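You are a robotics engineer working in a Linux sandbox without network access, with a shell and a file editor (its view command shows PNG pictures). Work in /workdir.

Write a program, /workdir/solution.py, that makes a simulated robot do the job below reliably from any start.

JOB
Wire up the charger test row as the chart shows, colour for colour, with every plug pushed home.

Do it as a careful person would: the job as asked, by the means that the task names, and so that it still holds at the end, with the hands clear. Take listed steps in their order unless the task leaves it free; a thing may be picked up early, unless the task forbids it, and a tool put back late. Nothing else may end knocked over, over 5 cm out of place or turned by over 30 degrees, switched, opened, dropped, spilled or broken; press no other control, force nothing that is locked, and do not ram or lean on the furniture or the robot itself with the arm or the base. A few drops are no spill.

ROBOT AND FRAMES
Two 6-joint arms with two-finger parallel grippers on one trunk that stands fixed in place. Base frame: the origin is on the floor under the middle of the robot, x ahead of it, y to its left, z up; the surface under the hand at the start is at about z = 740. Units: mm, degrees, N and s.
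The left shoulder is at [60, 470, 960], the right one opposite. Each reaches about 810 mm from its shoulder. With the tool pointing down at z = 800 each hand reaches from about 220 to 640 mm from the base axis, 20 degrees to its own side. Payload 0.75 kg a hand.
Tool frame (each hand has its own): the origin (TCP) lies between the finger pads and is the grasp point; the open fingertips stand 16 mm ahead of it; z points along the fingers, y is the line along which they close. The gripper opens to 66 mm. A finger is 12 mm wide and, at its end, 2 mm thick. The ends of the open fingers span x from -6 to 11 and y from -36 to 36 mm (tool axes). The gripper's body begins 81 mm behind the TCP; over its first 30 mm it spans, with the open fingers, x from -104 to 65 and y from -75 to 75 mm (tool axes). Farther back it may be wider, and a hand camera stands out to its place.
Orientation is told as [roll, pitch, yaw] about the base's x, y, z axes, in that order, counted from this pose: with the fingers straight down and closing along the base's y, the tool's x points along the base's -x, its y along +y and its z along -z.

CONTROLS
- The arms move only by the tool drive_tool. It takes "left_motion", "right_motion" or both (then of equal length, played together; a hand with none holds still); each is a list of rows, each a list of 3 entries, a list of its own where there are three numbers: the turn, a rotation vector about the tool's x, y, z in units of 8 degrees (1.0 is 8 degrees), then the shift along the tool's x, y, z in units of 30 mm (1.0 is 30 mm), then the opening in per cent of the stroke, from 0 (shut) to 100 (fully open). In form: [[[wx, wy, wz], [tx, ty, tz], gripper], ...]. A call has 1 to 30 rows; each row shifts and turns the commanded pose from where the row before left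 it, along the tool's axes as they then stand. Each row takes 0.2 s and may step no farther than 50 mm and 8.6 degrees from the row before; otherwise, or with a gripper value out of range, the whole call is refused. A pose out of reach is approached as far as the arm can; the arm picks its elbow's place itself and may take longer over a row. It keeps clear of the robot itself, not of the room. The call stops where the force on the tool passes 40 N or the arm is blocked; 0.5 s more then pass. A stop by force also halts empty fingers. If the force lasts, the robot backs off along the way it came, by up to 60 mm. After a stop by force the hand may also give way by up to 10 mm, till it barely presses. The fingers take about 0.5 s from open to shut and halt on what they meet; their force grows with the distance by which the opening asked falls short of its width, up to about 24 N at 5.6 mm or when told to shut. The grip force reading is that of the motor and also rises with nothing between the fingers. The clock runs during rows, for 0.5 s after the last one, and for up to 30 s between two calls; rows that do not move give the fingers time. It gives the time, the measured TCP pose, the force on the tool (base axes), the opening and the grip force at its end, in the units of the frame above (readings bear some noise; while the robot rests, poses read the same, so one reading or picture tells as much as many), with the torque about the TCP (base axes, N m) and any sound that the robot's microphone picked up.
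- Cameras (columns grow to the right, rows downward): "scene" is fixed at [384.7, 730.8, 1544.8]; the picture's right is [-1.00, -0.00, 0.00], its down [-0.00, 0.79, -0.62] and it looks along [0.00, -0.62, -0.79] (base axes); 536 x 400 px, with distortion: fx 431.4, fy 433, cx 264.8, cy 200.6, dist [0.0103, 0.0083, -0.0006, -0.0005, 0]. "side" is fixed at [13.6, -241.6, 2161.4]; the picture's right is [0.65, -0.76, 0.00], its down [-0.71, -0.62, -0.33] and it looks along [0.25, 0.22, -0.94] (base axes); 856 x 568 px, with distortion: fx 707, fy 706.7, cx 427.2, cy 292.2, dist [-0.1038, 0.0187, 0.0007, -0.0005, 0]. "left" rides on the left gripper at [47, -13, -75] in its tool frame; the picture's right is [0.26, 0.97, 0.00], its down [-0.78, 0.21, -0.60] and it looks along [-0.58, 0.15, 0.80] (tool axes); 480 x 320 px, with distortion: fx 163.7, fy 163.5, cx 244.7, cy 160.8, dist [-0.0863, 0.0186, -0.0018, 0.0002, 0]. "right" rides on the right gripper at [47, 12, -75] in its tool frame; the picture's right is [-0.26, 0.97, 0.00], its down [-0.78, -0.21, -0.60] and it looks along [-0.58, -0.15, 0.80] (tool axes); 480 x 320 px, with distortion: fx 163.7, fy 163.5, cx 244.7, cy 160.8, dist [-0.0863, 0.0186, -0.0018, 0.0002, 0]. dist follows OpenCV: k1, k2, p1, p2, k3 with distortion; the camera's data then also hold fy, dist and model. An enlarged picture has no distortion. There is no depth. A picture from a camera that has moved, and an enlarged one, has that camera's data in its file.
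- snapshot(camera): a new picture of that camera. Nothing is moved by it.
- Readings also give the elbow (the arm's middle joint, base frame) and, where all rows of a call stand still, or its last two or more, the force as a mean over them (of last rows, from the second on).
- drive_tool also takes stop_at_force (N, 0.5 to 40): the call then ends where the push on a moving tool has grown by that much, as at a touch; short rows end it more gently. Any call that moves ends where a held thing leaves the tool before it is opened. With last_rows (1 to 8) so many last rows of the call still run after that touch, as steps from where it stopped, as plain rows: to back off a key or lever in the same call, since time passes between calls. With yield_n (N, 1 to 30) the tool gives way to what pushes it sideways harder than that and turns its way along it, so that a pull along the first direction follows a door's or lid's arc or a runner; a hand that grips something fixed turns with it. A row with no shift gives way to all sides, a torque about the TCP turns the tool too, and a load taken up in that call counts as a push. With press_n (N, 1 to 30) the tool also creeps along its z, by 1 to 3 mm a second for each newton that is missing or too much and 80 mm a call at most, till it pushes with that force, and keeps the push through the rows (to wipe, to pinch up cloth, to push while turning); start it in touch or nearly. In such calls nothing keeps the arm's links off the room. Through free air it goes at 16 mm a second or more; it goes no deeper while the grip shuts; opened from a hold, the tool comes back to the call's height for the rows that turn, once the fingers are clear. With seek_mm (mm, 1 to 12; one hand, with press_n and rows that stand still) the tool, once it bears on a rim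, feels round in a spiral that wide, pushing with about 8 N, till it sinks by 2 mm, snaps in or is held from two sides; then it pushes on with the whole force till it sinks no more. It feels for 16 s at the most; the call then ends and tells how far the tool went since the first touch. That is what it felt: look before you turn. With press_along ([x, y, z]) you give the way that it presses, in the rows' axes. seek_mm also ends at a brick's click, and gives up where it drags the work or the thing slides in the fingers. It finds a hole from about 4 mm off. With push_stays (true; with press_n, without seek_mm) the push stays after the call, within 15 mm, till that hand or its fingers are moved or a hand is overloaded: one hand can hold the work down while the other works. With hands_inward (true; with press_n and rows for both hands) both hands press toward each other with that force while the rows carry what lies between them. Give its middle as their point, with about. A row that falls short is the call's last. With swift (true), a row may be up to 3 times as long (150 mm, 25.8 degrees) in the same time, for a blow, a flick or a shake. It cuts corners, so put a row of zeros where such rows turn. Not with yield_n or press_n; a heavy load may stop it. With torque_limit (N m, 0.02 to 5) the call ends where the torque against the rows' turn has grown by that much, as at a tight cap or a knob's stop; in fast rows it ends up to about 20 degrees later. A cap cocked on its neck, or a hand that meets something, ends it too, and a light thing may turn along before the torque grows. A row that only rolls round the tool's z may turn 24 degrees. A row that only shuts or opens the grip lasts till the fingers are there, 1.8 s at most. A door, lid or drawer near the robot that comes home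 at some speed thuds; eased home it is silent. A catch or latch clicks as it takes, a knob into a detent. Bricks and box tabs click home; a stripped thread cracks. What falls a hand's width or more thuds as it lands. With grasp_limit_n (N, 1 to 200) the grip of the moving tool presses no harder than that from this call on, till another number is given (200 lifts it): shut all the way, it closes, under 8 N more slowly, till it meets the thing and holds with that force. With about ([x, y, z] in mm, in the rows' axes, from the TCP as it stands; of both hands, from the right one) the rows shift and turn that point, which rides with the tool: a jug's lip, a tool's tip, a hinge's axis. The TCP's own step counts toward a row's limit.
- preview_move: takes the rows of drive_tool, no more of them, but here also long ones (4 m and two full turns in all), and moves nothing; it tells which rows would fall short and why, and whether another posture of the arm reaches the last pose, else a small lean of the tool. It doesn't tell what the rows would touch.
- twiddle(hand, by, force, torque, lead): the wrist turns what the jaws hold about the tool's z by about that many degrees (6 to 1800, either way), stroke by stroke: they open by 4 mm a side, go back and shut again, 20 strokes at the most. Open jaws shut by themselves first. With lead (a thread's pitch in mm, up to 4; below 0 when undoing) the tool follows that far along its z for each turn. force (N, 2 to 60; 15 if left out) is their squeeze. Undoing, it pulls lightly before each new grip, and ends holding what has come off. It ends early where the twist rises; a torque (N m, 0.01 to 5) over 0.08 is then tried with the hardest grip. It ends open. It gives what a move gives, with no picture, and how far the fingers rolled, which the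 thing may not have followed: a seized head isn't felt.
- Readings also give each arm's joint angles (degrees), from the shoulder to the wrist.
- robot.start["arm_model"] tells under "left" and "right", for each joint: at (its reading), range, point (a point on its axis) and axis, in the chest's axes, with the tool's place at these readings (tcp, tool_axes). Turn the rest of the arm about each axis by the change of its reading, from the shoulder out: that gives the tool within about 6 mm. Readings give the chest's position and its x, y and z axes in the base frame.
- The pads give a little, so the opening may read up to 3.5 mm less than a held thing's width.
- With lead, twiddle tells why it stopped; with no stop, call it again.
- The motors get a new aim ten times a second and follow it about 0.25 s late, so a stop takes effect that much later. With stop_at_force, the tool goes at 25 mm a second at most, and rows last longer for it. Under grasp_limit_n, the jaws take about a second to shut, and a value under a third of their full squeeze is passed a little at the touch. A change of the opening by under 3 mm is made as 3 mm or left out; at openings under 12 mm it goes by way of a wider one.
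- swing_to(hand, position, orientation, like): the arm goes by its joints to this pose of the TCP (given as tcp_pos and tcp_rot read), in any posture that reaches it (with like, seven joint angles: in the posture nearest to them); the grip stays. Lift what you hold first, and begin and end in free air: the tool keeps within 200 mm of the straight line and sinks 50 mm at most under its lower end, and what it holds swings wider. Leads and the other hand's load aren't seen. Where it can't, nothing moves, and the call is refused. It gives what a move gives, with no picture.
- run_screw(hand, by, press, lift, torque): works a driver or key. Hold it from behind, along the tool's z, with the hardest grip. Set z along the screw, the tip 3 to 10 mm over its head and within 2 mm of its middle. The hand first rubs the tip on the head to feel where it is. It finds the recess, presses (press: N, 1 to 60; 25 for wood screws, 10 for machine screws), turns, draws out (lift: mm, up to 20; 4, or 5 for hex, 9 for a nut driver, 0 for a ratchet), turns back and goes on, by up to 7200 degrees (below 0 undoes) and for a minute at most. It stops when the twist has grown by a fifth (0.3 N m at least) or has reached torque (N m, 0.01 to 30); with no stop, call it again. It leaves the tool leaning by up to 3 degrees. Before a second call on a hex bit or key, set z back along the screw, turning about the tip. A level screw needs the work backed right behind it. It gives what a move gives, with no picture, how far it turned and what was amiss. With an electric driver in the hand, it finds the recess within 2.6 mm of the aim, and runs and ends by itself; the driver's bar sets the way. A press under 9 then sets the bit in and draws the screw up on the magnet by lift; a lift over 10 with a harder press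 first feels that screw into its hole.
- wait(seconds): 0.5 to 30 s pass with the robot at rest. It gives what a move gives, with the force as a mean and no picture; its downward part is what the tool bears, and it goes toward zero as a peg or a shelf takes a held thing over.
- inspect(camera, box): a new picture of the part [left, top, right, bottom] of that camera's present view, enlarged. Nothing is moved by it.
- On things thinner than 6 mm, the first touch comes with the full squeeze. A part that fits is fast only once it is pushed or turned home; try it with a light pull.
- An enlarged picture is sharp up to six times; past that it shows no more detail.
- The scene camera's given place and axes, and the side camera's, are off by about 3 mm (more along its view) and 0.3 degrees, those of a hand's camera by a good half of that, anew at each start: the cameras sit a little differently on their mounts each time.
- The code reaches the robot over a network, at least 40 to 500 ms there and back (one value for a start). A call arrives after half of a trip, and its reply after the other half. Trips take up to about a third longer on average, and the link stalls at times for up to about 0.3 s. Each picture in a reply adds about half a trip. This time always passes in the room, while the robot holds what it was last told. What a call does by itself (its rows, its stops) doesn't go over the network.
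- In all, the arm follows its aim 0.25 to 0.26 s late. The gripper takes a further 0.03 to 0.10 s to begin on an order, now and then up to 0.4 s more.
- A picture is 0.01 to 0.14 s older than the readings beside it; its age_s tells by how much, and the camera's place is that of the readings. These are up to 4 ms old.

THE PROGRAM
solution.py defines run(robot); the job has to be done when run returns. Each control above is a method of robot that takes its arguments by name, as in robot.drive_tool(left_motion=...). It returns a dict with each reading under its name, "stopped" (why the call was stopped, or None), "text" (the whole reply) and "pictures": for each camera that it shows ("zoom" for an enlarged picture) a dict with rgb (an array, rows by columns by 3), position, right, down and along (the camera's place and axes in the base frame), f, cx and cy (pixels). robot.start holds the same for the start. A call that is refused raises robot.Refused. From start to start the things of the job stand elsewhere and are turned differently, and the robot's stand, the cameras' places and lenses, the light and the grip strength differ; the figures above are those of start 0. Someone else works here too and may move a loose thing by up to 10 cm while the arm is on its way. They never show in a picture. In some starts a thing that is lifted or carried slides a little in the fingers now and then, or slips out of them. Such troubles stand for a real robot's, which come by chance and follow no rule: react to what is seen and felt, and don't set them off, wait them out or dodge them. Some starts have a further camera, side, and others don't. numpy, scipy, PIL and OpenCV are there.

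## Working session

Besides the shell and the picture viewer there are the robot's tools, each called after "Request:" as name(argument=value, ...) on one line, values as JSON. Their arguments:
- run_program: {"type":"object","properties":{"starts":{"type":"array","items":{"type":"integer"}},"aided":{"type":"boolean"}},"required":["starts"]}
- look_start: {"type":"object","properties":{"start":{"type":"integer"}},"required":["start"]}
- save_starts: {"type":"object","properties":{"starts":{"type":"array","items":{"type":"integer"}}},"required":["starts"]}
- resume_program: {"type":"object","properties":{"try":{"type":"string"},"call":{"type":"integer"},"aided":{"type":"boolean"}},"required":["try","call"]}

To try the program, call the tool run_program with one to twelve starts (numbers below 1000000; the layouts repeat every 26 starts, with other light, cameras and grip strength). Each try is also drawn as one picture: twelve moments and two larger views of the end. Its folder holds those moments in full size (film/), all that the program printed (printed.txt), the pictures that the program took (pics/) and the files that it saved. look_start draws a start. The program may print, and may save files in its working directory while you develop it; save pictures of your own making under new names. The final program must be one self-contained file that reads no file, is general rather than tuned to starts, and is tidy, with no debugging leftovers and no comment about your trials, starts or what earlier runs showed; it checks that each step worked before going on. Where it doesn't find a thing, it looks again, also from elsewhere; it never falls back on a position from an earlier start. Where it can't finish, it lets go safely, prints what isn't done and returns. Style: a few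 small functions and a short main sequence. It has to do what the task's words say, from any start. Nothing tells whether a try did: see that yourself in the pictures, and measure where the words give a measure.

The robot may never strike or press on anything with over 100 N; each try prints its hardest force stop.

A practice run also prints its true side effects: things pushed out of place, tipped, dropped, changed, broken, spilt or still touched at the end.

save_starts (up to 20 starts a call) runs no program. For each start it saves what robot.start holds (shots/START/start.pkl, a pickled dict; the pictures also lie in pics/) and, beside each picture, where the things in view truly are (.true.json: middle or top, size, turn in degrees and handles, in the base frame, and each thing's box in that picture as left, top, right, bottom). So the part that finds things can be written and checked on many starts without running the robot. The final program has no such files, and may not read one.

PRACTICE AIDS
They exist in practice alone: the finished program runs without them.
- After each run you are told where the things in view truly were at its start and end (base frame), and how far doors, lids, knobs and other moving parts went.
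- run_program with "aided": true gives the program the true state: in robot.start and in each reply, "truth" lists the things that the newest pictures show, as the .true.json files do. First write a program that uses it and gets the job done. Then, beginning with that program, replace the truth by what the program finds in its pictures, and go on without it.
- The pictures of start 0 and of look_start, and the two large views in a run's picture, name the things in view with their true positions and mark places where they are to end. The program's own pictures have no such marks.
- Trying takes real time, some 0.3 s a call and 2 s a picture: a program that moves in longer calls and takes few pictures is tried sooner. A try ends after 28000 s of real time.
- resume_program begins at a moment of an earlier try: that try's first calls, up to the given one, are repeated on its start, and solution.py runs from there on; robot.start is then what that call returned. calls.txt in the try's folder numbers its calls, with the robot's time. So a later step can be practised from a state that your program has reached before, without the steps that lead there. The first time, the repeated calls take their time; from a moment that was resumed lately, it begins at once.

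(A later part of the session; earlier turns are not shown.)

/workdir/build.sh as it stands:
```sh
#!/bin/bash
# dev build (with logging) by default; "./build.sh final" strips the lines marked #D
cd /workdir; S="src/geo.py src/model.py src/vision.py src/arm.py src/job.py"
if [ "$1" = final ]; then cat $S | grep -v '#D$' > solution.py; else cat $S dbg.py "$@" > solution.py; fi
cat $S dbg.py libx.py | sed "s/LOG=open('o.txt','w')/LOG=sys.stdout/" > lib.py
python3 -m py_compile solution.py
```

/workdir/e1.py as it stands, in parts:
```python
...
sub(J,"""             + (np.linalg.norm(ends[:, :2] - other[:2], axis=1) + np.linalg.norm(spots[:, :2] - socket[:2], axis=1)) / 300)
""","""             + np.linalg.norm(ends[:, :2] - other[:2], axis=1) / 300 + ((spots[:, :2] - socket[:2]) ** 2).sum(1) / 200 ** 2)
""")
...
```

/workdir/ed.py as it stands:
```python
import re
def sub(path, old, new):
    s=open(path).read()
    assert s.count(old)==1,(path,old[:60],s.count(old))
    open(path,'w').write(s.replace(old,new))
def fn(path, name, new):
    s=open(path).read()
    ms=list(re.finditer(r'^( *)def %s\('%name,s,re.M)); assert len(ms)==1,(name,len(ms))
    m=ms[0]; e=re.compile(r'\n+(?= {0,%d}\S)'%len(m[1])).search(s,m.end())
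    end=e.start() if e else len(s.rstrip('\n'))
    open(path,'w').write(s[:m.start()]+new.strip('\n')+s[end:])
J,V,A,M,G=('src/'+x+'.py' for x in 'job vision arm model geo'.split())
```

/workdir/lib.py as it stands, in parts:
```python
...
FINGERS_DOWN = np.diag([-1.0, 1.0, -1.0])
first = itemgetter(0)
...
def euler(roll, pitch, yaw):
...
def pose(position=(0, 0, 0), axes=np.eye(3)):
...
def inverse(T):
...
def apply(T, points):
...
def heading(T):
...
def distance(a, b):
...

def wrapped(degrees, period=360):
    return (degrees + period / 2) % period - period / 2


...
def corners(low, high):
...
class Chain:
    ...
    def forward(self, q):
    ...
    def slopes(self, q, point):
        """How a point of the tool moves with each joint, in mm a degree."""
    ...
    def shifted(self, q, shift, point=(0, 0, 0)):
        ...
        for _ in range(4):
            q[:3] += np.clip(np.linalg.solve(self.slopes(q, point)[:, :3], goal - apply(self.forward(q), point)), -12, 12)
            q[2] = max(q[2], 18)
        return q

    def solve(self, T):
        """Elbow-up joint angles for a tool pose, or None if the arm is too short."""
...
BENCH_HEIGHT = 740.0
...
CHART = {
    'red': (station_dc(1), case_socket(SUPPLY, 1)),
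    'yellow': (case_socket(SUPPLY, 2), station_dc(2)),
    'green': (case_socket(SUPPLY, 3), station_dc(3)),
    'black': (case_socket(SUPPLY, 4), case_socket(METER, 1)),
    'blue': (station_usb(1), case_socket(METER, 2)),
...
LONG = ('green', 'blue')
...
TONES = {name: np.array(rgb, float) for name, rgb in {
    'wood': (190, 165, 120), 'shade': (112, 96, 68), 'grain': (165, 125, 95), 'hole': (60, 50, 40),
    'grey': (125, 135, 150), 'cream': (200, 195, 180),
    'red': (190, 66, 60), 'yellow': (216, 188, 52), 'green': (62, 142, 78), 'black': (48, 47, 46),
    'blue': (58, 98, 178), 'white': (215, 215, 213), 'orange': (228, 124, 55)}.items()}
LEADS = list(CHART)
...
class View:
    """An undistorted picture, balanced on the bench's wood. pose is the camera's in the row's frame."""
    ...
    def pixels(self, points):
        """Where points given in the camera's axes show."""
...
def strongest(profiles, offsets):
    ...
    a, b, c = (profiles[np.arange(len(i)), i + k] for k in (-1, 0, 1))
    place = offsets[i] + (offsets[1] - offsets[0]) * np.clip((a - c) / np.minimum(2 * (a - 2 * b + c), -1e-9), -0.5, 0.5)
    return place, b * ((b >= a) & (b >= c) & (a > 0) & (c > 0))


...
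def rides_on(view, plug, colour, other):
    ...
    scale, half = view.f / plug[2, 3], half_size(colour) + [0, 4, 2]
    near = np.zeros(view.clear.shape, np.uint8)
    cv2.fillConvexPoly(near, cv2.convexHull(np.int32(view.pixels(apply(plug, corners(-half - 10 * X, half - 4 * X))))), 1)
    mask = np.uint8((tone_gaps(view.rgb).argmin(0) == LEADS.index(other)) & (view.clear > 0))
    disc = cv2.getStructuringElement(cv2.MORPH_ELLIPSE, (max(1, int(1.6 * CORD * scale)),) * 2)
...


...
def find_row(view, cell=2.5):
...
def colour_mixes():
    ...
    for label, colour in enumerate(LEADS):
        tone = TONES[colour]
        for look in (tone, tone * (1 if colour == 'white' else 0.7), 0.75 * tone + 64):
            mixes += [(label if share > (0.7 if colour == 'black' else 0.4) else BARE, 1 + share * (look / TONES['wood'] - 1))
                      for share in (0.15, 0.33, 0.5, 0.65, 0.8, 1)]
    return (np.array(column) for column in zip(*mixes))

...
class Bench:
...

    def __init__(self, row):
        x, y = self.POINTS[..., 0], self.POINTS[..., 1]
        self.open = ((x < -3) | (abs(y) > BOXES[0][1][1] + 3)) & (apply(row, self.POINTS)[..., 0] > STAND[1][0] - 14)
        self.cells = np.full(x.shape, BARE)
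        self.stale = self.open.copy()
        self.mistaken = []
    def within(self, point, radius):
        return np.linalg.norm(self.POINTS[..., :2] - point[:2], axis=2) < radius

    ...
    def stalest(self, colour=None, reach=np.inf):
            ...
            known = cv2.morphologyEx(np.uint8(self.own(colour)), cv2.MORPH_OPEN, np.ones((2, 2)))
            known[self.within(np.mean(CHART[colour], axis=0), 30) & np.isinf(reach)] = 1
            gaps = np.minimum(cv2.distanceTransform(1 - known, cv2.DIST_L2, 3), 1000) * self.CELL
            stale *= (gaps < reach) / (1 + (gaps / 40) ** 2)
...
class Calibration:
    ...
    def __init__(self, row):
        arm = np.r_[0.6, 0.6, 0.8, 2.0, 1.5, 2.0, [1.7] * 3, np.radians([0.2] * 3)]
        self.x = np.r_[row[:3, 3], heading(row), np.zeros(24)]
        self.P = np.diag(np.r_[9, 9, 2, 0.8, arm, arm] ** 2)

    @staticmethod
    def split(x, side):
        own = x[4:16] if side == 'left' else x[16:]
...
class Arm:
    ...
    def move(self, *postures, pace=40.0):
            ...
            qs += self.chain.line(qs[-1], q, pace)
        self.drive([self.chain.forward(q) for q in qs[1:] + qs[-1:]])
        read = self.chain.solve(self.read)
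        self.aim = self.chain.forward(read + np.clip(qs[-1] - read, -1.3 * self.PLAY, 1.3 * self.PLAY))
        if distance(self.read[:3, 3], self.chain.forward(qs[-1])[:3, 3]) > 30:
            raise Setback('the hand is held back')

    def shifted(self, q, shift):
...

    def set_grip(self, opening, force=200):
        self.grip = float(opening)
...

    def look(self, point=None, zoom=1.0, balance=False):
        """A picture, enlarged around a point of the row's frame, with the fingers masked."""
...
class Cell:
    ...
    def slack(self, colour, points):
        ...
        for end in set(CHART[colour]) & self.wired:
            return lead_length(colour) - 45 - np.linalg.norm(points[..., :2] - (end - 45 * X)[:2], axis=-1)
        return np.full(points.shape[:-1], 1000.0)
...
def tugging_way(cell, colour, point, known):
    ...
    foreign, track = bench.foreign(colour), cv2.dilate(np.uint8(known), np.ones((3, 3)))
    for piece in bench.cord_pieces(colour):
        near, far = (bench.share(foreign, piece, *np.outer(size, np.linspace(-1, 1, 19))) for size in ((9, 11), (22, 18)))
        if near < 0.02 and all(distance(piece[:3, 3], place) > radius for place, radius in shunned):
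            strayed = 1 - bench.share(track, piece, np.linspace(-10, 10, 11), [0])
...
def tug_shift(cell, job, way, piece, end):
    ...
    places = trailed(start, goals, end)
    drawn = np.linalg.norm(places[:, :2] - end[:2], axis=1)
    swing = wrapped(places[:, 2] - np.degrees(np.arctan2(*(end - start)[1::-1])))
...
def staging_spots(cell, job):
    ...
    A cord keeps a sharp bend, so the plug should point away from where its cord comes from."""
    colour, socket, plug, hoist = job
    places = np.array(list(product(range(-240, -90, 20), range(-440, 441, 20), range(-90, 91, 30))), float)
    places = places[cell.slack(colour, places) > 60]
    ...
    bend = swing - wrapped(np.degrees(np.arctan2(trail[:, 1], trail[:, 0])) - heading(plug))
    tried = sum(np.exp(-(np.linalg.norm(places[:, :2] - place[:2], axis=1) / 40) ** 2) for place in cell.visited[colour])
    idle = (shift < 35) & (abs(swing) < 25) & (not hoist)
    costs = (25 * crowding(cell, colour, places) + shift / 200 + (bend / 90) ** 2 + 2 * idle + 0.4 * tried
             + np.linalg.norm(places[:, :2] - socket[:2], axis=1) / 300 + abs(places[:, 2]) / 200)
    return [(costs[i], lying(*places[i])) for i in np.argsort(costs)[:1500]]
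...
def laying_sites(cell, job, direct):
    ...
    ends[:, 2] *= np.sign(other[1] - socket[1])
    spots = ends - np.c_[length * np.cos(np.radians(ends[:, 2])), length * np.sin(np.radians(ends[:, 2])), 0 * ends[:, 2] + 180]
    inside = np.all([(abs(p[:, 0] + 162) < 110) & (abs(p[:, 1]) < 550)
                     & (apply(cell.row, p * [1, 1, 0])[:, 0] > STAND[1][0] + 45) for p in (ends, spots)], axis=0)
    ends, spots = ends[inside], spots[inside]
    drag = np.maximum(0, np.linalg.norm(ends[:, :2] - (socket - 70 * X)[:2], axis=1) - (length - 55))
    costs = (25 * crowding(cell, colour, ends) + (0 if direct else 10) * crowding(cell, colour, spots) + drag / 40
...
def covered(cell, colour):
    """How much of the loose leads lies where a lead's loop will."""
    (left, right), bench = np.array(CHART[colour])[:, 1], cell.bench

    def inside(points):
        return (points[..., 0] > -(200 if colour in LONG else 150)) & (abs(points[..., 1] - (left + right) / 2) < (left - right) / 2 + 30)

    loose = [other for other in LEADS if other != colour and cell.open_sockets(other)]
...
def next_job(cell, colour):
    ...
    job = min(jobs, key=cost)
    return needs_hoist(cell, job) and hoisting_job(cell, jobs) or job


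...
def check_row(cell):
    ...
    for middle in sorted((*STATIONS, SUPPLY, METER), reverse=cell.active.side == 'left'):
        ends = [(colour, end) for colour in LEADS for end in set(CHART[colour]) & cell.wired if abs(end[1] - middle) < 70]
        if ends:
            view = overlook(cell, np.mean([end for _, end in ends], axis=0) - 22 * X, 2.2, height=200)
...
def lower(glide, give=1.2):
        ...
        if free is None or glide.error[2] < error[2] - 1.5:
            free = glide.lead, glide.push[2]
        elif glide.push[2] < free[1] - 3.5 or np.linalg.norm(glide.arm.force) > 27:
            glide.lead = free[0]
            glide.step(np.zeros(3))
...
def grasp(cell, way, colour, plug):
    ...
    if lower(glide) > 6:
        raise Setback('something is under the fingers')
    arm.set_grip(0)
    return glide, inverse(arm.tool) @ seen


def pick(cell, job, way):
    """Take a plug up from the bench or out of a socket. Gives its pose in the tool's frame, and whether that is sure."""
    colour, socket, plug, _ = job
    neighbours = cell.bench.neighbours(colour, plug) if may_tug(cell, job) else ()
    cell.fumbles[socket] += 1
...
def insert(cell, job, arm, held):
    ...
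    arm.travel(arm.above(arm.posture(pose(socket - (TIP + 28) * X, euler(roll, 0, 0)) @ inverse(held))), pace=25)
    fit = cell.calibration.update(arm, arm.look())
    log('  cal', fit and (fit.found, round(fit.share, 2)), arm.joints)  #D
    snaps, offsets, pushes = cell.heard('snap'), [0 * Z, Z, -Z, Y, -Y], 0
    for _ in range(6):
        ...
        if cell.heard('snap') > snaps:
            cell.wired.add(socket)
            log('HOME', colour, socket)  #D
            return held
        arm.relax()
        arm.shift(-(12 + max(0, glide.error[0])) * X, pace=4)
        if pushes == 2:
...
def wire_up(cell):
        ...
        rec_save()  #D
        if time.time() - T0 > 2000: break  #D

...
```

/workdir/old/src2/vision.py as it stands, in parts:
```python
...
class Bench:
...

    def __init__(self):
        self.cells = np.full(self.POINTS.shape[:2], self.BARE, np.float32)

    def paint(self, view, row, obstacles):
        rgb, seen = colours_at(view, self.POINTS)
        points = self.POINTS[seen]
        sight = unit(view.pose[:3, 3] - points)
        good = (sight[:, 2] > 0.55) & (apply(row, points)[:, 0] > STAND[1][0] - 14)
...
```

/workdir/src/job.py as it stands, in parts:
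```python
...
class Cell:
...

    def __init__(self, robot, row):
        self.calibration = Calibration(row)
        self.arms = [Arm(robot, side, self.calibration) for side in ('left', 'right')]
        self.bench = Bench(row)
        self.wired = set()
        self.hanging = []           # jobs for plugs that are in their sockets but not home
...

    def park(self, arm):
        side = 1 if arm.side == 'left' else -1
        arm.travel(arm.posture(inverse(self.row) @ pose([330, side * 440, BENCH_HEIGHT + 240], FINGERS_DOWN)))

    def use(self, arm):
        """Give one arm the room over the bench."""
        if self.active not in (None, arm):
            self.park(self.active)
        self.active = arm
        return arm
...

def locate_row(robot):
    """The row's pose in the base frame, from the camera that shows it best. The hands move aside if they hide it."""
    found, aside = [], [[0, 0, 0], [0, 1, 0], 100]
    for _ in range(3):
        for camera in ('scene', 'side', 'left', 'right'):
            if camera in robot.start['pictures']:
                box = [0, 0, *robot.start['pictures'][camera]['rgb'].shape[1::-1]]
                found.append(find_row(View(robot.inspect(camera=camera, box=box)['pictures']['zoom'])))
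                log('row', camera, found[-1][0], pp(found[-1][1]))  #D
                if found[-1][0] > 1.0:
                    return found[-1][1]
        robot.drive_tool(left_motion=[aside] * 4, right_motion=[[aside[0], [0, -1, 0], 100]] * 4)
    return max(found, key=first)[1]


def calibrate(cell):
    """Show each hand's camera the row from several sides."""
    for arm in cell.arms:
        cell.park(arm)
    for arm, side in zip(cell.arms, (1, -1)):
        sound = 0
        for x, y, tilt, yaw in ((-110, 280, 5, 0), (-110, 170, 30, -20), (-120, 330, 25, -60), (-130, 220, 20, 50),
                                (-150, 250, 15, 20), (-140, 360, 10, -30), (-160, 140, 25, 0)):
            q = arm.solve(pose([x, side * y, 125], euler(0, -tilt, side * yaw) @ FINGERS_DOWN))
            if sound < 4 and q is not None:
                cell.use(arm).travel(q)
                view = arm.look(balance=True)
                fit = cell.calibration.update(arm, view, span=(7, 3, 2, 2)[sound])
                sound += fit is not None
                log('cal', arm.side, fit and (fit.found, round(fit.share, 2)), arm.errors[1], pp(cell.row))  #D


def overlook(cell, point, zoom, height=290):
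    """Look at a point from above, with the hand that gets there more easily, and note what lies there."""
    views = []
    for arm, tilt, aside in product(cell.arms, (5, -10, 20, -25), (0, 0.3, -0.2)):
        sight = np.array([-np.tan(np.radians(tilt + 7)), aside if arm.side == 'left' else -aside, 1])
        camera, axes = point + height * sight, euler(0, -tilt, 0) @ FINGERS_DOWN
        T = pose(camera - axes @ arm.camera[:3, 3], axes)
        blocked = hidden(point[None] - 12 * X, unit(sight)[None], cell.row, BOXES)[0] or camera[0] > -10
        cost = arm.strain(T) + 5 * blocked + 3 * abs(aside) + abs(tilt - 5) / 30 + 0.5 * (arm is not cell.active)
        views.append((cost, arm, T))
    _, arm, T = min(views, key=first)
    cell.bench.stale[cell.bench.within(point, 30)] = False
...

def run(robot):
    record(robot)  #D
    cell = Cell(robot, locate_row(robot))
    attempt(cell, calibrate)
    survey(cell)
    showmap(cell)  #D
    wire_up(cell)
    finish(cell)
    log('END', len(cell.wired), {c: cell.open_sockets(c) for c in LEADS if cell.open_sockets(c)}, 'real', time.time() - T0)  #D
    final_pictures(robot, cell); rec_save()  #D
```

```bash
cd /workdir && cp -r src old/src_031 && cat > e11.py <<'E'
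from ed import *
sub(A,'''        self.drive([self.chain.forward(q) for q in qs[1:] + qs[-1:]])
        read =''','''        self.drive([self.chain.forward(q) for q in qs[1:] + qs[-1:]])
        for _ in range(3):      # far out, the arm rises slowly
            if distance(self.read[:3, 3], self.aim[:3, 3]) > 20:
                log('  lagging', self.aim[:3, 3] - self.read[:3, 3])  #D
                self.drive([self.aim] * 4)
        read =''')
sub(J,'''            free = glide.lead, glide.push[2]
        elif glide.push[2] < free[1] - 3.5 or np.linalg.norm(glide.arm.force) > 27:
''','''            free = glide.lead, glide.push[2], glide.arm.force[2]
        elif glide.push[2] < free[1] - 3.5 or glide.arm.force[2] > free[2] + 10 or np.linalg.norm(glide.arm.force) > 27:
''')
sub(J,'''        raise Setback('something is under the fingers')
    arm.set_grip(0)
''','''        raise Setback('something is under the fingers')
    arm.close()
''')
sub(J,'''give=0)
    arm.set_grip(0)
''','''give=0)
    arm.set_grip(0)
''')
sub(A,'''    def look(self, point''','''    def close(self):
        """Shut the fingers with the strain taken off the hand, and go on if their jolt stops the call."""
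        self.relax()
        try:
            self.set_grip(0)
        except Setback:
            self.set_grip(0)

    def look(self, point''')
sub(J,'''    return needs_hoist(cell, job) and hoisting_job(cell, jobs) or job
''','''    hoisting = hoisting_job(cell, jobs) if needs_hoist(cell, job) else None
    return hoisting or job
''')
sub(J,'''            cell.wired.add(socket)
            return way.kind and reseat(cell, job, way)
''','''            cell.wired.add(socket)
            if way.kind:
                reseat(cell, job, way)
            return
''')
sub(J,'''    colour, socket, plug, hoist = job
''','''    colour, socket, plug, _ = job
''')
sub(J,'& (not hoist)','& (job.hoist is None)')
sub(V,'''            known[self.within(np.mean(CHART[colour], axis=0), 30) & np.isinf(reach)] = 1
''','''            if reach == np.inf:
                known[self.within(np.mean(CHART[colour], axis=0), 30)] = 1
''')
sub(J,'''    fit = cell.calibration.update(arm, arm.look())
    log('  cal', fit and (fit.found, round(fit.share, 2)), arm.joints)  #D
''','''    cell.calibration.update(arm, arm.look())
''')
sub(J,"time.time() - T0 > 2000","time.time() - T0 > 3000")
E
python3 e11.py && ./build.sh && cat src/*.py | grep -v '#D$' | awk 'length>120' | cut -c1-90; ls shots | head -40 | tr '\n' ' '; python3 - <<'E'
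import pickle,glob
for d in sorted(glob.glob('/workdir/shots/*'),key=lambda s:int(s.split('/')[-1])):
    s=pickle.load(open(d+'/start.pkl','rb'))
    if 'side' not in s['pictures']: print('noside',d[-3:],end=' ')
E
```

```text
            q[:3] += np.clip(np.linalg.solve(self.slopes(q, point)[:, :3], goal - apply(se
        near, far = (bench.share(foreign, piece, *np.outer(size, np.linspace(-1, 1, 19))) 
    tried = sum(np.exp(-(np.linalg.norm(places[:, :2] - place[:2], axis=1) / 40) ** 2) for
    spots = ends - np.c_[length * np.cos(np.radians(ends[:, 2])), length * np.sin(np.radia
             + np.linalg.norm(ends[:, :2] - other[:2], axis=1) / 300 + ((spots[:, :2] - so
        return (points[..., 0] > -(200 if colour in LONG else 150)) & (abs(points[..., 1] 
        ends = [(colour, end) for colour in LEADS for end in set(CHART[colour]) & cell.wir
    """Take a plug up from the bench or out of a socket. Gives its pose in the tool's fram
    place = offsets[i] + (offsets[1] - offsets[0]) * np.clip((a - c) / np.minimum(2 * (a -
    cv2.fillConvexPoly(near, cv2.convexHull(np.int32(view.pixels(apply(plug, corners(-half
            mixes += [(label if share > (0.7 if colour == 'black' else 0.4) else BARE, 1 +
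0 1 10 11 12 13 14 15 16 17 18 19 2 20 21 22 23 24 25 3 4 5 6 7 8 9 
```

```bash
cd /workdir && cat > e12.py <<'E'
from ed import *
sub(G,'''            q[:3] += np.clip(np.linalg.solve(self.slopes(q, point)[:, :3], goal - apply(self.forward(q), point)), -12, 12)
''','''            missing = goal - apply(self.forward(q), point)
            q[:3] += np.clip(np.linalg.solve(self.slopes(q, point)[:, :3], missing), -12, 12)
''')
sub(J,'''    for piece in bench.cord_pieces(colour):
        near, far = (bench.share(foreign, piece, *np.outer(size, np.linspace(-1, 1, 19))) for size in ((9, 11), (22, 18)))
''','''    lattices = [np.outer(size, np.linspace(-1, 1, 19)) for size in ((9, 11), (22, 18))]
    for piece in bench.cord_pieces(colour):
        near, far = (bench.share(foreign, piece, *lattice) for lattice in lattices)
''')
sub(J,'''    tried = sum(np.exp(-(np.linalg.norm(places[:, :2] - place[:2], axis=1) / 40) ** 2) for place in cell.visited[colour])
''','''    tried = sum(np.exp(-(apart(places, place) / 40) ** 2) for place in cell.visited[colour])
''')
sub(J,"+ np.linalg.norm(places[:, :2] - socket[:2], axis=1) / 300","+ apart(places, socket) / 300")
sub(J,"drawn = np.linalg.norm(places[:, :2] - end[:2], axis=1)","drawn = apart(places, end)")
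sub(J,"np.linalg.norm(points[..., :2] - (end - 45 * X)[:2], axis=-1)","apart(points, end - 45 * X)")
sub(J,'''    spots = ends - np.c_[length * np.cos(np.radians(ends[:, 2])), length * np.sin(np.radians(ends[:, 2])), 0 * ends[:, 2] + 180]
''','''    angles = np.radians(ends[:, 2])
    spots = ends - np.c_[length * np.cos(angles), length * np.sin(angles), np.full(len(ends), 180)]
''')
sub(J,"np.linalg.norm(ends[:, :2] - (socket - 70 * X)[:2], axis=1)","apart(ends, socket - 70 * X)")
sub(J,"+ np.linalg.norm(ends[:, :2] - other[:2], axis=1) / 300 + ((spots[:, :2] - socket[:2]) ** 2).sum(1) / 200 ** 2)","+ apart(ends, other) / 300 + (apart(spots, socket) / 200) ** 2)")
sub(V,"return np.linalg.norm(self.POINTS[..., :2] - point[:2], axis=2) < radius","return apart(self.POINTS, point) < radius")
sub(G,'''def wrapped(''','''def apart(places, point):
    """The level distances of places from a point."""
    return np.linalg.norm(places[..., :2] - point[:2], axis=-1)


def wrapped(''')
sub(J,'''    (left, right), bench = np.array(CHART[colour])[:, 1], cell.bench

    def inside(points):
        return (points[..., 0] > -(200 if colour in LONG else 150)) & (abs(points[..., 1] - (left + right) / 2) < (left - right) / 2 + 30)
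''','''    (left, right), bench, front = np.array(CHART[colour])[:, 1], cell.bench, -200 if colour in LONG else -150

    def inside(points):
        return (points[..., 0] > front) & (right - 30 < points[..., 1]) & (points[..., 1] < left + 30)
''')
sub(J,'''        ends = [(colour, end) for colour in LEADS for end in set(CHART[colour]) & cell.wired if abs(end[1] - middle) < 70]
''','''        ends = [(colour, end) for colour in LEADS for end in CHART[colour]
                if end in cell.wired and abs(end[1] - middle) < 70]
''')
sub(J,'''"""Take a plug up from the bench or out of a socket. Gives its pose in the tool's frame, and whether that is sure."""''','''"""Take a plug up from the bench or out of a socket. Gives its pose in the fingers, and whether that is sure."""''')
sub(V,'''    place = offsets[i] + (offsets[1] - offsets[0]) * np.clip((a - c) / np.minimum(2 * (a - 2 * b + c), -1e-9), -0.5, 0.5)
    return place, b''','''    fraction = np.clip((a - c) / np.minimum(2 * (a - 2 * b + c), -1e-9), -0.5, 0.5)
    return offsets[i] + (offsets[1] - offsets[0]) * fraction, b''')
sub(V,'''    near = np.zeros(view.clear.shape, np.uint8)
    cv2.fillConvexPoly(near, cv2.convexHull(np.int32(view.pixels(apply(plug, corners(-half - 10 * X, half - 4 * X))))), 1)
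''','''    hull = cv2.convexHull(np.int32(view.pixels(apply(plug, corners(-half - 10 * X, half - 4 * X)))))
    near = cv2.fillConvexPoly(np.zeros(view.clear.shape, np.uint8), hull, 1)
''')
sub(V,'''        tone = TONES[colour]
        for look in (tone, tone * (1 if colour == 'white' else 0.7), 0.75 * tone + 64):
            mixes += [(label if share > (0.7 if colour == 'black' else 0.4) else BARE, 1 + share * (look / TONES['wood'] - 1))
''','''        tone, least = TONES[colour], 0.7 if colour == 'black' else 0.4
        for look in (tone, tone * (1 if colour == 'white' else 0.7), 0.75 * tone + 64):
            mixes += [(label if share > least else BARE, 1 + share * (look / TONES['wood'] - 1))
''')
E
python3 e12.py && ./build.sh && cat src/*.py | grep -v '#D$' | awk 'length>120' | cut -c1-90; cat t11.py | head -30; python3 t11.py 4 2>&1 | tail -8 | cut -c1-160
```

```text
from lib import *
class R: pass
ims=[]
for s in map(int,sys.argv[1:]):
    r=R(); r.start=pickle.load(open(f'shots/{s}/start.pkl','rb'))
    Vs=load_views(f'runs/027_start{s}'); cell=Cell(r,Vs[0].rec['row'])
    for V in Vs:
        if V.rec['tag'][0]!='survey': break
        cell.note(V)
    im=mapimage(cell.bench); b=cell.bench; px=lambda q:tuple(int(v) for v in ((b.CORNER[:2]-q[:2])[::-1]/b.CELL))
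    t=time.time(); print('==',s,cell.row[:2,3],next_lead(cell),{c:round(covered(cell,c),1) for c in LEADS},round(time.time()-t,1))
    print({e[1]:''.join(sorted({w.arm.side[0] for w in insertions(cell,c,e)})) for c in LEADS for e in CHART[c]})
    for c in LEADS:
        t=time.time(); j=hoisting_job(cell,loose_ends(cell,c))
        if j is None: print(c,'NONE'); continue
        print(c,j.socket[1],j.plug[:2,3],j.hoist.arm.side,plan(cell,j).kind,round(time.time()-t,1))
        col=tuple(map(float,TONES[c][::-1])); cv2.arrowedLine(im,px(apply(j.hoist.spot,-(lead_length(c)-5)*X)),px(j.hoist.spot[:3,3]),col,1,tipLength=.03); cv2.circle(im,px(j.plug[:3,3]),14,col,1)
    ims.append(im[60:])
cv2.imwrite('m.png',np.vstack(ims))
   hoist? -27.0 [-155.75  177.25] left stage 2.5 9.3 [-96.9 419.9   6. ] [ 0.  0. 60.]
   hoist? -179.5 [-155.75  177.25] left stage 2.5 4.9 [-263.1 -179.9    6. ] [   0.    0. -120.]
   hoist? -27.0 [-155.75  177.25] right stage 4.6 1.2 [-105.   106.3    6. ] [ 0.  0. 90.]
   hoist? -179.5 [-155.75  177.25] right stage 4.6 2.1 [ -91.6 -305.4    6. ] [  0.   0. -70.]
white -27.0 [-155.75  177.25] right stage 5.1
   hoist? -219.5 [-138.75 -298.75] right insert 0.6 0.7 [ -60. -159.    6.] [ 0.  0. 90.]
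   hoist? -346.0 [-138.75 -298.75] right insert 0.8 0.8 [ -64.3 -436.1    6. ] [  0.   0. -80.]
orange -219.5 [-138.75 -298.75] right insert 0.3
```

Request:
save_starts(starts=[1000,1001,1002,1003,1004,1005,1006,1007,1008,1009,1010,1011,1012,1013,1014,1015,1016,1017,1018,1019])

```text
shots/1000: start.pkl, pics/000_scene.true.json, pics/000_right.true.json, pics/000_left.true.json, pics/000_side.true.json
shots/1001: start.pkl, pics/000_scene.true.json, pics/000_right.true.json, pics/000_left.true.json, pics/000_side.true.json
shots/1002: start.pkl, pics/000_scene.true.json, pics/000_right.true.json, pics/000_left.true.json, pics/000_side.true.json
shots/1003: start.pkl, pics/000_scene.true.json, pics/000_right.true.json, pics/000_left.true.json, pics/000_side.true.json
shots/1004: start.pkl, pics/000_scene.true.json, pics/000_right.true.json, pics/000_left.true.json, pics/000_side.true.json
shots/1005: start.pkl, pics/000_scene.true.json, pics/000_right.true.json, pics/000_left.true.json, pics/000_side.true.json
shots/1006: start.pkl, pics/000_scene.true.json, pics/000_right.true.json, pics/000_left.true.json, pics/000_side.true.json
shots/1007: start.pkl, pics/000_scene.true.json, pics/000_right.true.json, pics/000_left.true.json, pics/000_side.true.json
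shots/1008: start.pkl, pics/000_scene.true.json, pics/000_right.true.json, pics/000_left.true.json, pics/000_side.true.json
shots/1009: start.pkl, pics/000_scene.true.json, pics/000_right.true.json, pics/000_left.true.json, pics/000_side.true.json
shots/1010: start.pkl, pics/000_scene.true.json, pics/000_right.true.json, pics/000_left.true.json, pics/000_side.true.json
shots/1011: start.pkl, pics/000_scene.true.json, pics/000_right.true.json, pics/000_left.true.json, pics/000_side.true.json
shots/1012: start.pkl, pics/000_scene.true.json, pics/000_right.true.json, pics/000_left.true.json, pics/000_side.true.json
shots/1013: start.pkl, pics/000_scene.true.json, pics/000_right.true.json, pics/000_left.true.json, pics/000_side.true.json
shots/1014: start.pkl, pics/000_scene.true.json, pics/000_right.true.json, pics/000_left.true.json, pics/000_side.true.json
shots/1015: start.pkl, pics/000_scene.true.json, pics/000_right.true.json, pics/000_left.true.json, pics/000_side.true.json
shots/1016: start.pkl, pics/000_scene.true.json, pics/000_right.true.json, pics/000_left.true.json, pics/000_side.true.json
shots/1017: start.pkl, pics/000_scene.true.json, pics/000_right.true.json, pics/000_left.true.json, pics/000_side.true.json
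shots/1018: start.pkl, pics/000_scene.true.json, pics/000_right.true.json, pics/000_left.true.json, pics/000_side.true.json
shots/1019: start.pkl, pics/000_scene.true.json, pics/000_right.true.json, pics/000_left.true.json, pics/000_side.true.json
```

```bash
cd /workdir && for d in runs/0[23]*; do echo "$(basename $d) $(grep -h '^row' $d/o.txt 2>/dev/null| sed -E 's/^row //; s/([0-9]\.[0-9]{2})[0-9]*/\1/g; s/  */ /g' | tr '\n' '|')"; done | grep -v "start[0-9]* $" | awk '{k=$1; sub(/.*_/,"",k); if(!(k in s)){s[k]=1; print}}' | cut -c1-170; cat shots/1000/pics/000_scene.true.json | head -c 900
```

```text
025_start0 scene 1.26 [530. -30.2 740. ] [ 0. 0. -6.5]|
025_start1 scene 1.11 [480.3 -24.5 740. ] [ 0. 0. -6.5]|
025_start2 scene 1.08 [484. -32.3 740. ] [ 0. 0. -5.]|
025_start3 scene 0.72 [524.9 -74.9 740. ] [ 0. 0. -6.5]|side 1.38 [529.9 -75.5 740. ] [ 0. 0. -6.5]|
025_start4 scene 0.97 [536.7 -81.3 740. ] [ 0. 0. -6.5]|side 1.41 [524.9 -74.9 740. ] [ 0. 0. -6.5]|
025_start5 scene 1.12 [535.8 64.8 740. ] [ 0. 0. -6.5]|
026_start6 scene 1.03 [ 476.2 -127.2 740. ] [ 0. 0. -6.5]|
026_start7 scene 0.76 [529.6 32.8 740. ] [ 0. 0. -6.5]|side 1.47 [531.8 30. 740. ] [ 0. 0. -6.5]|
027_start10 scene 1.10 [485.1 65.5 740. ] [ 0. 0. -5.]|
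027_start11 scene 0.51 [ 665.4 -161.5 740. ] [0. 0. 4.]|side 1.31 [475.5 21.3 740. ] [ 0. 0. -6.5]|
027_start12 scene 0.78 [575.8 -48. 740. ] [ 0. 0. -6.5]|side 1.35 [580.8 -25.9 740. ] [ 0. 0. -6.5]|
027_start13 scene 0.88 [517.9 -91.7 740. ] [ 0. 0. -6.5]|side 1.14 [529.9 -75.5 740. ] [ 0. 0. -6.5]|
027_start14 scene 1.10 [579.1 69.9 740. ] [ 0. 0. -6.5]|
027_start15 scene 1.34 [476. -66.7 740. ] [ 0. 0. -5.]|
027_start16 scene 0.87 [ 482.8 -135.5 740. ] [ 0. 0. -6.5]|side 1.10 [ 478.5 -124.7 740. ] [ 0. 0. -5.]|
027_start17 scene 1.00 [522.4 -74.6 740. ] [ 0. 0. -6.5]|
027_start18 scene 1.38 [470.7 -20.9 740. ] [ 0. 0. -6.5]|
027_start8 scene 1.03 [524.9 -74.9 740. ] [ 0. 0. -6.5]|
027_start9 scene 1.28 [536.3 69.7 740. ] [ 0. 0. -6.5]|
031_start19 scene 1.32 [530.1 -73. 740. ] [ 0. 0. -6.5]|
{"time_s": 0.0, "things": [{"name": "red lead", "centre": [503.0, 218.0, 743.0], "corners": [[502.0, 360.0, 746.0], [498.0, 76.0, 746.0], [498.0, 76.0, 746.0], [502.0, 360.0, 746.0]], "top_z": 746.0, "box": [199, 197, 245, 290]}, {"name": "red plug", "centre": [502.0, 381.0, 746.0], "size": [12.0, 12.0, 46.0], "yaw": 1.0, "tilt": 90, "foot_top_z": [740.0, 752.0], "box": [190, 289, 201, 309]}, {"name": "red plug", "centre": [496.0, 55.0, 746.0], "size": [12.0, 12.0, 46.0], "yaw": 174.0, "tilt": 90, "foot_top_z": [740.0, 752.0], "box": [243, 184, 252, 197]}, {"name": "yellow lead", "centre": [431.0, -208.0, 743.0], "corners": [[424.0, -355.0, 746.0], [424.0, -355.0, 746.0], [438.0, -60.0, 746.0], [438.0, -60.0, 746.0]], "top_z": 746.0, "box": [282, 107, 310, 165]}, {"name": "yellow plug", "centre": [439.0, -40.0, 746.0], "size": [12.0, 12.0, 46.0], "yaw": -3.0, "tilt": 90, "foot_top_z": [7
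```

```bash
cd /workdir && cat > e13.py <<'E'
from ed import *
sub(A,'''    def __init__(self, row):
        arm = np.r_[0.6, 0.6, 0.8, 2.0, 1.5, 2.0, [1.7] * 3, np.radians([0.2] * 3)]
        self.x = np.r_[row[:3, 3], heading(row), np.zeros(24)]
        self.P = np.diag(np.r_[9, 9, 2, 0.8, arm, arm] ** 2)
''','''    def __init__(self):
        arm = np.r_[0.6, 0.6, 0.8, 2.0, 1.5, 2.0, [1.7] * 3, np.radians([0.2] * 3)]
        self.x, self.P = np.zeros(28), np.diag(np.r_[9, 9, 2, 0.8, arm, arm] ** 2)

    def place(self, row):
        self.x[:4] = *row[:3, 3], heading(row)
''')
sub(A,'''    def set_grip(''','''    def park(self):
        beside = pose([330, 440 if self.side == 'left' else -440, BENCH_HEIGHT + 240], FINGERS_DOWN)
        self.travel(self.posture(inverse(self.errors[0]) @ beside))

    def set_grip(''')
sub(J,'''    def __init__(self, robot, row):
        self.calibration = Calibration(row)
        self.arms = [Arm(robot, side, self.calibration) for side in ('left', 'right')]
        self.bench = Bench(row)
''','''    def __init__(self, robot):
        self.calibration = Calibration()
        self.arms = [Arm(robot, side, self.calibration) for side in ('left', 'right')]
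        self.bench = None           # mapped once the row is found
''')
sub(J,'''    def park(self, arm):
        side = 1 if arm.side == 'left' else -1
        arm.travel(arm.posture(inverse(self.row) @ pose([330, side * 440, BENCH_HEIGHT + 240], FINGERS_DOWN)))

    def use(self, arm):
        """Give one arm the room over the bench."""
        if self.active not in (None, arm):
            self.park(self.active)
''','''    def use(self, arm):
        """Give one arm the room over the bench."""
        if self.active not in (None, arm):
            self.active.park()
''')
fn(J,'locate_row','''def locate_row(robot):
    """Poses that the row may have in the base frame, from one camera after the other, the likeliest first."""
    doubtful = []
    for camera in ('scene', 'side', 'left', 'right'):
        if camera in robot.start['pictures']:
            box = [0, 0, *robot.start['pictures'][camera]['rgb'].shape[1::-1]]
            score, row = find_row(View(robot.inspect(camera=camera, box=box)['pictures']['zoom']))
            log('row', camera, score, pp(row))  #D
            if score > 0.9:
                yield row
            else:
                doubtful.append((-score, row))
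    for _, row in sorted(doubtful, key=first):
        yield row
''')
fn(J,'calibrate','''def calibrate(cell):
    """Show each hand's camera the row from several sides. False if one of them doesn't find it."""
    for arm, side in zip(cell.arms, (1, -1)):
        sound = 0
        for x, y, tilt, yaw in ((-110, 280, 5, 0), (-110, 170, 30, -20), (-120, 330, 25, -60), (-130, 220, 20, 50),
                                (-150, 250, 15, 20), (-140, 360, 10, -30), (-160, 140, 25, 0)):
            q = arm.solve(pose([x, side * y, 125], euler(0, -tilt, side * yaw) @ FINGERS_DOWN))
            if sound < 4 and q is not None:
                cell.use(arm).travel(q)
                view = arm.look(balance=True)
                fit = cell.calibration.update(arm, view, span=(7, 3, 2, 2)[sound])
                sound += fit is not None
                log('cal', arm.side, fit and (fit.found, round(fit.share, 2)), arm.errors[1], pp(cell.row))  #D
        if sound < 2:
            return False
    return True


def get_bearings(cell, robot):
    """Find the row and the errors of both arms, and begin the map of the bench. False if the row isn't found."""
    for row in locate_row(robot):
        cell.calibration.restart(row)
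        if attempt(cell, calibrate):
            cell.bench = Bench(row)
            return True
        stand_back(cell)
    return False
''')
sub(A,'''        arm = np.r_[0.6, 0.6, 0.8, 2.0, 1.5, 2.0, [1.7] * 3, np.radians([0.2] * 3)]
        self.x, self.P = np.zeros(28), np.diag(np.r_[9, 9, 2, 0.8, arm, arm] ** 2)

    def place(self, row):
        self.x[:4] = *row[:3, 3], heading(row)
''','''        self.restart(pose())

    def restart(self, row):
        arm = np.r_[0.6, 0.6, 0.8, 2.0, 1.5, 2.0, [1.7] * 3, np.radians([0.2] * 3)]
        self.x = np.r_[row[:3, 3], heading(row), np.zeros(24)]
        self.P = np.diag(np.r_[9, 9, 2, 0.8, arm, arm] ** 2)
''')
fn(J,'finish','''def stand_back(cell):
    for arm in cell.arms:
        cell.active = arm
        attempt(cell, lambda _: arm.park())
    cell.active = None


def report(cell):
    for colour in LEADS:
        if cell.open_sockets(colour):
            print(f'Not done: {len(cell.open_sockets(colour))} plug(s) of the {colour} lead are not home.')
''')
fn(J,'run','''def run(robot):
    record(robot)  #D
    cell = Cell(robot)
    stand_back(cell)
    if get_bearings(cell, robot):
        survey(cell)
        showmap(cell)  #D
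        wire_up(cell)
        stand_back(cell)
    report(cell)
    log('END', len(cell.wired), {c: cell.open_sockets(c) for c in LEADS if cell.open_sockets(c)}, 'real', time.time() - T0)  #D
    final_pictures(robot, cell); rec_save()  #D
''')
E
python3 e13.py && ./build.sh && tail -45 src/job.py | head -30; grep -n "park" src/*.py; python3 - <<'E'
import pickle,glob,numpy as np
for d in sorted(glob.glob('/workdir/shots/*'),key=lambda s:int(s.split('/')[-1]))[::3]:
    s=pickle.load(open(d+'/start.pkl','rb')); p=s['pictures']['scene']
    print(d[-4:],np.round(p['position']),np.round(p['along'],2),round(p['f']),p['rgb'].shape)
E
```

```text
                return let_go(cell.active, cell.active.opening + 10)


def wire_up(cell):
    """Work until a last look finds nothing left to do. The row is also checked whenever a plug is heard to pop out."""
    checked, pops = False, 0
    for _ in range(300):
        job = fresh_job(cell) if cell.heard('pop') == pops else None
        if job:
            checked = False
            attempt(cell, work_on, job)
        elif checked and cell.heard('pop') == pops:
            break
        else:
            pops = cell.heard('pop')
            checked = attempt(cell, check_row)
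        rec_save()  #D
        if time.time() - T0 > 3000: break  #D


def stand_back(cell):
    for arm in cell.arms:
        cell.active = arm
        attempt(cell, lambda _: arm.park())
    cell.active = None


def report(cell):
    for colour in LEADS:
        if cell.open_sockets(colour):
src/arm.py:196:    def park(self):
src/job.py:122:            self.active.park()
src/job.py:1017:        attempt(cell, lambda _: arm.park())
ts/0 [ 385.  731. 1545.] [ 0.   -0.62 -0.79] 431 (400, 536, 3)
ts/3 [  -7. -899. 1140.] [ 0.42  0.85 -0.31] 480 (400, 536, 3)
ts/6 [ 220.  730. 1462.] [ 0.21 -0.72 -0.66] 478 (400, 536, 3)
ts/9 [ 632.  861. 1451.] [-0.24 -0.68 -0.69] 433 (400, 536, 3)
s/12 [  93. 1152. 1567.] [ 0.29 -0.78 -0.56] 529 (400, 536, 3)
s/15 [ 553.  480. 1696.] [-0.19 -0.44 -0.88] 471 (400, 536, 3)
s/18 [ 590.  637. 1478.] [-0.3  -0.59 -0.75] 458 (400, 536, 3)
s/21 [ 245.  689. 1631.] [ 0.11 -0.56 -0.82] 464 (400, 536, 3)
s/24 [ 651.  642. 1593.] [-0.28 -0.53 -0.8 ] 447 (400, 536, 3)
1001 [  85. -917. 1115.] [ 0.33  0.89 -0.31] 454 (400, 536, 3)
1004 [-118. -908. 1222.] [ 0.46  0.8  -0.39] 469 (400, 536, 3)
1007 [  55. -930. 1215.] [ 0.31  0.85 -0.42] 478 (400, 536, 3)
1010 [ 134.  825. 1416.] [ 0.38 -0.67 -0.64] 433 (400, 536, 3)
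1013 [ 412.  705. 1505.] [ 0.02 -0.64 -0.77] 469 (400, 536, 3)
1016 [ 227. -894. 1103.] [ 0.14  0.95 -0.29] 462 (400, 536, 3)
1019 [ 295.  806. 1532.] [ 0.18 -0.62 -0.77] 472 (400, 536, 3)
```

```bash
cd /workdir && cat libx.py | head -50; python3 - <<'E'
import json
t=json.load(open('/workdir/shots/1000/pics/000_side.true.json'))
for x in t['things']:
    if 'plug' not in x['name'] and 'lead' not in x['name']: print(x['name'],x.get('centre'),x.get('size'),x.get('yaw'))
E
```

```text
def undist(p):
    K=np.array([[p['f'],0,p['cx']],[0,p.get('fy',p['f']),p['cy']],[0,0,1]]); K2=K.copy(); K2[1,1]=p['f']
    q=dict(p); q['rgb']=cv2.undistort(p['rgb'],K,np.array(p['dist'],float),None,K2); return q
import json
def true_row(s):
    r=pickle.load(open('/workdir/rows.pkl','rb'))[s]; return pose(np.mean([k[1] for k in r],0),euler(0,0,np.mean([k[2] for k in r])))
def true_plugs(s):
    seen={}
    for c in ('side','scene','left','right'):
        T=json.load(open(f'/workdir/shots/{s}/pics/000_{c}.true.json')); T=T['things'] if isinstance(T,dict) else T
        for t in T:
            if t['name'].endswith('plug'): seen[(t['name'],tuple(t['centre']))]=t
    return list(seen.values())
def load_views(run):
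    R=pickle.load(open(f'{run}/rec.pkl','rb')); out=[]
    import glob
    names=sorted(glob.glob(run+'/pics/*_zoom.png'),key=lambda f:int(f.split('/')[-1].split('_')[0]))
    calls=[int(l.split()[0]) for l in open(run+'/calls.txt') if l.strip().endswith('inspect')]
    for v in R['views']:
        f=names[calls.index(v['n'])]
        p=json.load(open(f[:-3]+'json')); p['rgb']=cv2.imread(f)[:,:,::-1]
        V=View(p,v['gains'],False); V.pose=v['pose']; V.rec=v
        for part in fingers(v['opening']): V.hide(apply(inverse(v['camera']),part),V.f/160)
        out.append(V)
    return out
```

```bash
cd /workdir && python3 - <<'E'
import json
for c in ('side','scene'):
  t=json.load(open(f'/workdir/shots/1000/pics/000_{c}.true.json'))
  print([ (x['name']) for x in t['things']])
E
cat > r4.py <<'E'
from lib import *
import glob
from multiprocessing import Pool
def one(d):
    s=pickle.load(open(d+'/start.pkl','rb')); out=[]
    for c in ('side','scene','left','right'):
        out.append(find_row(View(undist(s['pictures'][c]))))
    ref=out[0][1]
    return f"{d[6:]:>5} z{s['pictures']['scene']['position'][2]:.0f} side {out[0][0]:.2f} "+' | '.join(f'{a:.2f} {np.round(T[:2,3]-ref[:2,3]).astype(int)} {heading(T)-heading(ref):.0f}' for a,T in out[1:])
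cv2.setNumThreads(1)
with Pool(2) as p:
    for l in p.imap(one,sorted(glob.glob('shots/*'),key=lambda s:int(s[6:]))): print(l)
E
time python3 r4.py
```

```text
['red lead', 'red plug', 'red plug', 'yellow lead', 'yellow plug', 'yellow plug', 'green lead', 'green plug', 'green plug', 'black lead', 'black plug', 'black plug', 'blue lead', 'blue plug', 'blue plug', 'white lead']
['red lead', 'red plug', 'red plug', 'yellow lead', 'yellow plug', 'yellow plug', 'green lead', 'green plug', 'green plug', 'black lead', 'black plug', 'black plug', 'blue lead', 'blue plug', 'blue plug', 'white lead']
    0 z1545 side 1.22 1.20 [-3 -5] 0 | 0.73 [0 2] 0 | 0.65 [-16  -3] 4
    1 z1506 side 0.92 1.07 [3 5] 0 | 0.60 [ 2 -8] 4 | 0.61 [  8 -37] -2
    2 z1463 side 0.93 1.05 [  3 -10] 2 | 0.53 [-21   5] -2 | 0.55 [ 13 -23] 4
    3 z1140 side 1.31 0.71 [-2  3] 0 | 0.58 [ 20 -17] -2 | 0.63 [-2  0] 0
    4 z1403 side 1.37 0.96 [14 -7] 0 | 0.60 [14 12] -2 | 0.72 [ 4 -8] -3
    5 z1687 side 1.37 1.12 [  4 -11] 0 | 0.57 [-283 -400] -8 | 0.53 [-29 -11] 2
    6 z1462 side 0.76 1.02 [ -5 -10] -2 | 0.51 [ 50 -49] -2 | 0.47 [124 129] 3
    7 z1085 side 1.39 0.76 [0 2] 0 | 0.61 [ 1 -9] -2 | 0.41 [119  54] -9
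    8 z1463 side 1.05 1.01 [-5  1] 0 | 0.54 [-18 -16] -4 | 0.41 [ -5 -51] -6
    9 z1451 side 1.16 1.23 [ 2 -5] 0 | 0.47 [-13  14] -6 | 0.44 [73 51] -4
   10 z1848 side 1.45 1.06 [ 7 -1] 2 | 0.52 [-9 17] -6 | 0.50 [-3  4] -3
   11 z1074 side 1.30 0.53 [ 190 -185] 10 | 0.58 [ 7 37] 4 | 0.46 [-1 -8] 3
   12 z1567 side 1.20 0.77 [ -8 -22] 0 | 0.47 [-69 -13] -2 | 0.46 [-273   17] 2
   13 z1307 side 1.07 0.86 [-12 -16] 0 | 0.51 [4 8] 3 | 0.54 [-274 -204] -6
   14 z1509 side 1.36 1.11 [-1 -5] 0 | 0.50 [-25 -11] -2 | 0.54 [-20  11] -2
   15 z1696 side 1.11 1.24 [-4  8] 0 | 0.44 [-13  -3] -4 | 0.55 [26 -2] 2
   16 z1397 side 1.03 0.86 [  2 -11] -2 | 0.66 [ 26 317] 3 | 0.40 [89 65] 0
   17 z1486 side 1.17 1.00 [-2  3] 0 | 0.51 [ 7 31] -2 | 0.44 [170  72] -14
   18 z1478 side 1.14 1.27 [-12   9] 0 | 0.57 [ 3 12] 2 | 0.51 [-8 -2] 0
   19 z1710 side 1.11 1.25 [8 2] 0 | 0.68 [15  3] 4 | 0.52 [11 11] 0
   20 z1498 side 1.19 0.98 [2 0] 0 | 0.54 [-7 -1] -2 | 0.46 [ -9 -17] 0
   21 z1631 side 1.52 1.12 [0 0] 0 | 0.62 [ 4 12] 0 | 0.45 [ -32 -306] 0
   22 z1406 side 0.54 0.56 [6 9] 0 | 0.57 [ 3 14] -6 | 0.40 [ 151 -297] 6
   23 z1451 side 1.16 1.07 [ 2 -3] 0 | 0.53 [-8 -7] 0 | 0.47 [-7 -3] 2
   24 z1593 side 1.20 1.14 [ 5 -3] 0 | 0.57 [  1 -17] 6 | 0.58 [ 46 -28] 6
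   25 z1449 side 1.14 1.14 [1 5] 0 | 0.40 [-245  216] 16 | 0.45 [ 72 109] 10
 1000 z1492 side 1.25 0.86 [ 2 -5] 0 | 0.48 [-39 -32] 2 | 0.54 [-271   11] 2
 1001 z1115 side 1.32 0.77 [8 2] 0 | 0.62 [ 4 11] 2 | 0.66 [ 9 -3] 3
 1002 z1156 side 1.37 0.68 [ 8 -8] 4 | 0.50 [-317  227] 20 | 0.54 [-12  10] -2
 1003 z1661 side 0.56 1.27 [-4 13] 0 | 0.50 [-13   4] -4 | 0.60 [ 2 11] 4
 1004 z1222 side 1.20 0.72 [-11 -11] 0 | 0.59 [ 20 317] 8 | 0.68 [-36  -3] 4
 1005 z1428 side 1.23 0.89 [-14   9] 0 | 0.64 [ 2 33] -2 | 0.44 [152  70] -14
 1006 z1425 side 1.18 0.83 [ 2 -3] 0 | 0.52 [15  9] 3 | 0.59 [-8 -2] 2
 1007 z1215 side 1.16 0.79 [-3 -2] 0 | 0.61 [6 7] 4 | 0.50 [  3 -41] -4
 1008 z1409 side 0.88 0.77 [  8 -16] 0 | 0.52 [-3 -2] 0 | 0.45 [ 17 -13] -6
 1009 z1575 side 1.06 1.21 [ -5 -15] -2 | 0.62 [3 7] 0 | 0.40 [ -30 -309] 0
 1010 z1416 side 1.35 0.85 [ 0 -2] 0 | 0.46 [  37 -102] -3 | 0.48 [-29   0] 2
 1011 z1576 side 1.14 1.30 [-3 -2] 0 | 0.47 [-18  -4] -2 | 0.42 [101 115] 3
 1012 z1476 side 1.07 0.85 [-3 -5] 0 | 0.53 [-5 -5] 4 | 0.57 [14 -8] 9
 1013 z1505 side 1.25 1.26 [-2  0] 0 | 0.50 [-28 -37] -4 | 0.59 [ -1 -24] 6
 1014 z1591 side 1.31 1.12 [11  6] 0 | 0.52 [3 5] 0 | 0.63 [-11  -3] 4
 1015 z1479 side 0.95 0.87 [0 2] 0 | 0.57 [-6 -7] 6 | 0.43 [95 52] 3
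 1016 z1103 side 1.08 1.00 [-2  3] 0 | 0.41 [ -1 232] 0 | 0.53 [ 29 -54] -4
 1017 z1188 side 1.30 0.86 [2 0] 0 | 0.57 [  1 -13] -4 | 0.56 [-10  -3] 2
 1018 z1304 side 1.21 0.79 [-11  -6] 0 | 0.47 [ 4 13] -2 | 0.58 [18  3] -8
 1019 z1532 side 1.45 1.15 [ 4 -6] 0 | 0.55 [14  5] -2 | 0.43 [ -45 -133] 0
real	0m39.100s
user	1m15.190s
sys	0m0.987s
```

```bash
cd /workdir && cat > e14.py <<'E'
from ed import *
fn(J,'locate_row','''def row_guesses(robot):
    """Score and pose in the base frame of the row as each camera shows it, those that most agree on first."""
    found = []
    for camera, picture in robot.start['pictures'].items():
        if camera == 'side': continue  #D
        box = [0, 0, *picture['rgb'].shape[1::-1]]
        found.append(find_row(View(robot.inspect(camera=camera, box=box)['pictures']['zoom'])))
        log('row', camera, found[-1][0], pp(found[-1][1]))  #D

    def backing(guess):
        return guess[0] ** 2 + sum(score ** 2 for score, row in found if distance(row[:3, 3], guess[1][:3, 3]) < 60)

    return sorted(found, key=backing, reverse=True)
''')
fn(J,'get_bearings','''def get_bearings(cell, robot):
    """Find the row and the errors of both arms, and begin the map of the bench. False if the row isn't found."""
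    for _ in range(2):
        for score, row in row_guesses(robot):
            stand_back(cell)
            cell.calibration.restart(row, 9 if score > 0.7 else 25)
            if attempt(cell, calibrate):
                cell.bench = Bench(cell.row)
                return True
        stand_back(cell)
    return False
''')
sub(J,'''    stand_back(cell)
    if get_bearings''','''    if get_bearings''')
sub(A,'''        self.restart(pose())

    def restart(self, row):
''','''        self.restart(pose(), 0)

    def restart(self, row, doubt):
''')
sub(A,"np.r_[9, 9, 2, 0.8, arm, arm]","np.r_[doubt, doubt, 2, doubt / 10, arm, arm]")
E
python3 e14.py && ./build.sh && python3 -c "
import pickle; s=pickle.load(open('/workdir/shots/11/start.pkl','rb')); print(list(s['pictures']))"; sed -i 's/cell=Cell(r,Vs\[0\].rec\[.row.\])/cell=Cell(r); cell.calibration.restart(Vs[0].rec["row"],9); cell.bench=Bench(cell.row)/' t11.py; python3 t11.py 4 | tail -1
```

```text
['scene', 'right', 'left', 'side']
orange -219.5 [-138.75 -298.75] right insert 0.3
```

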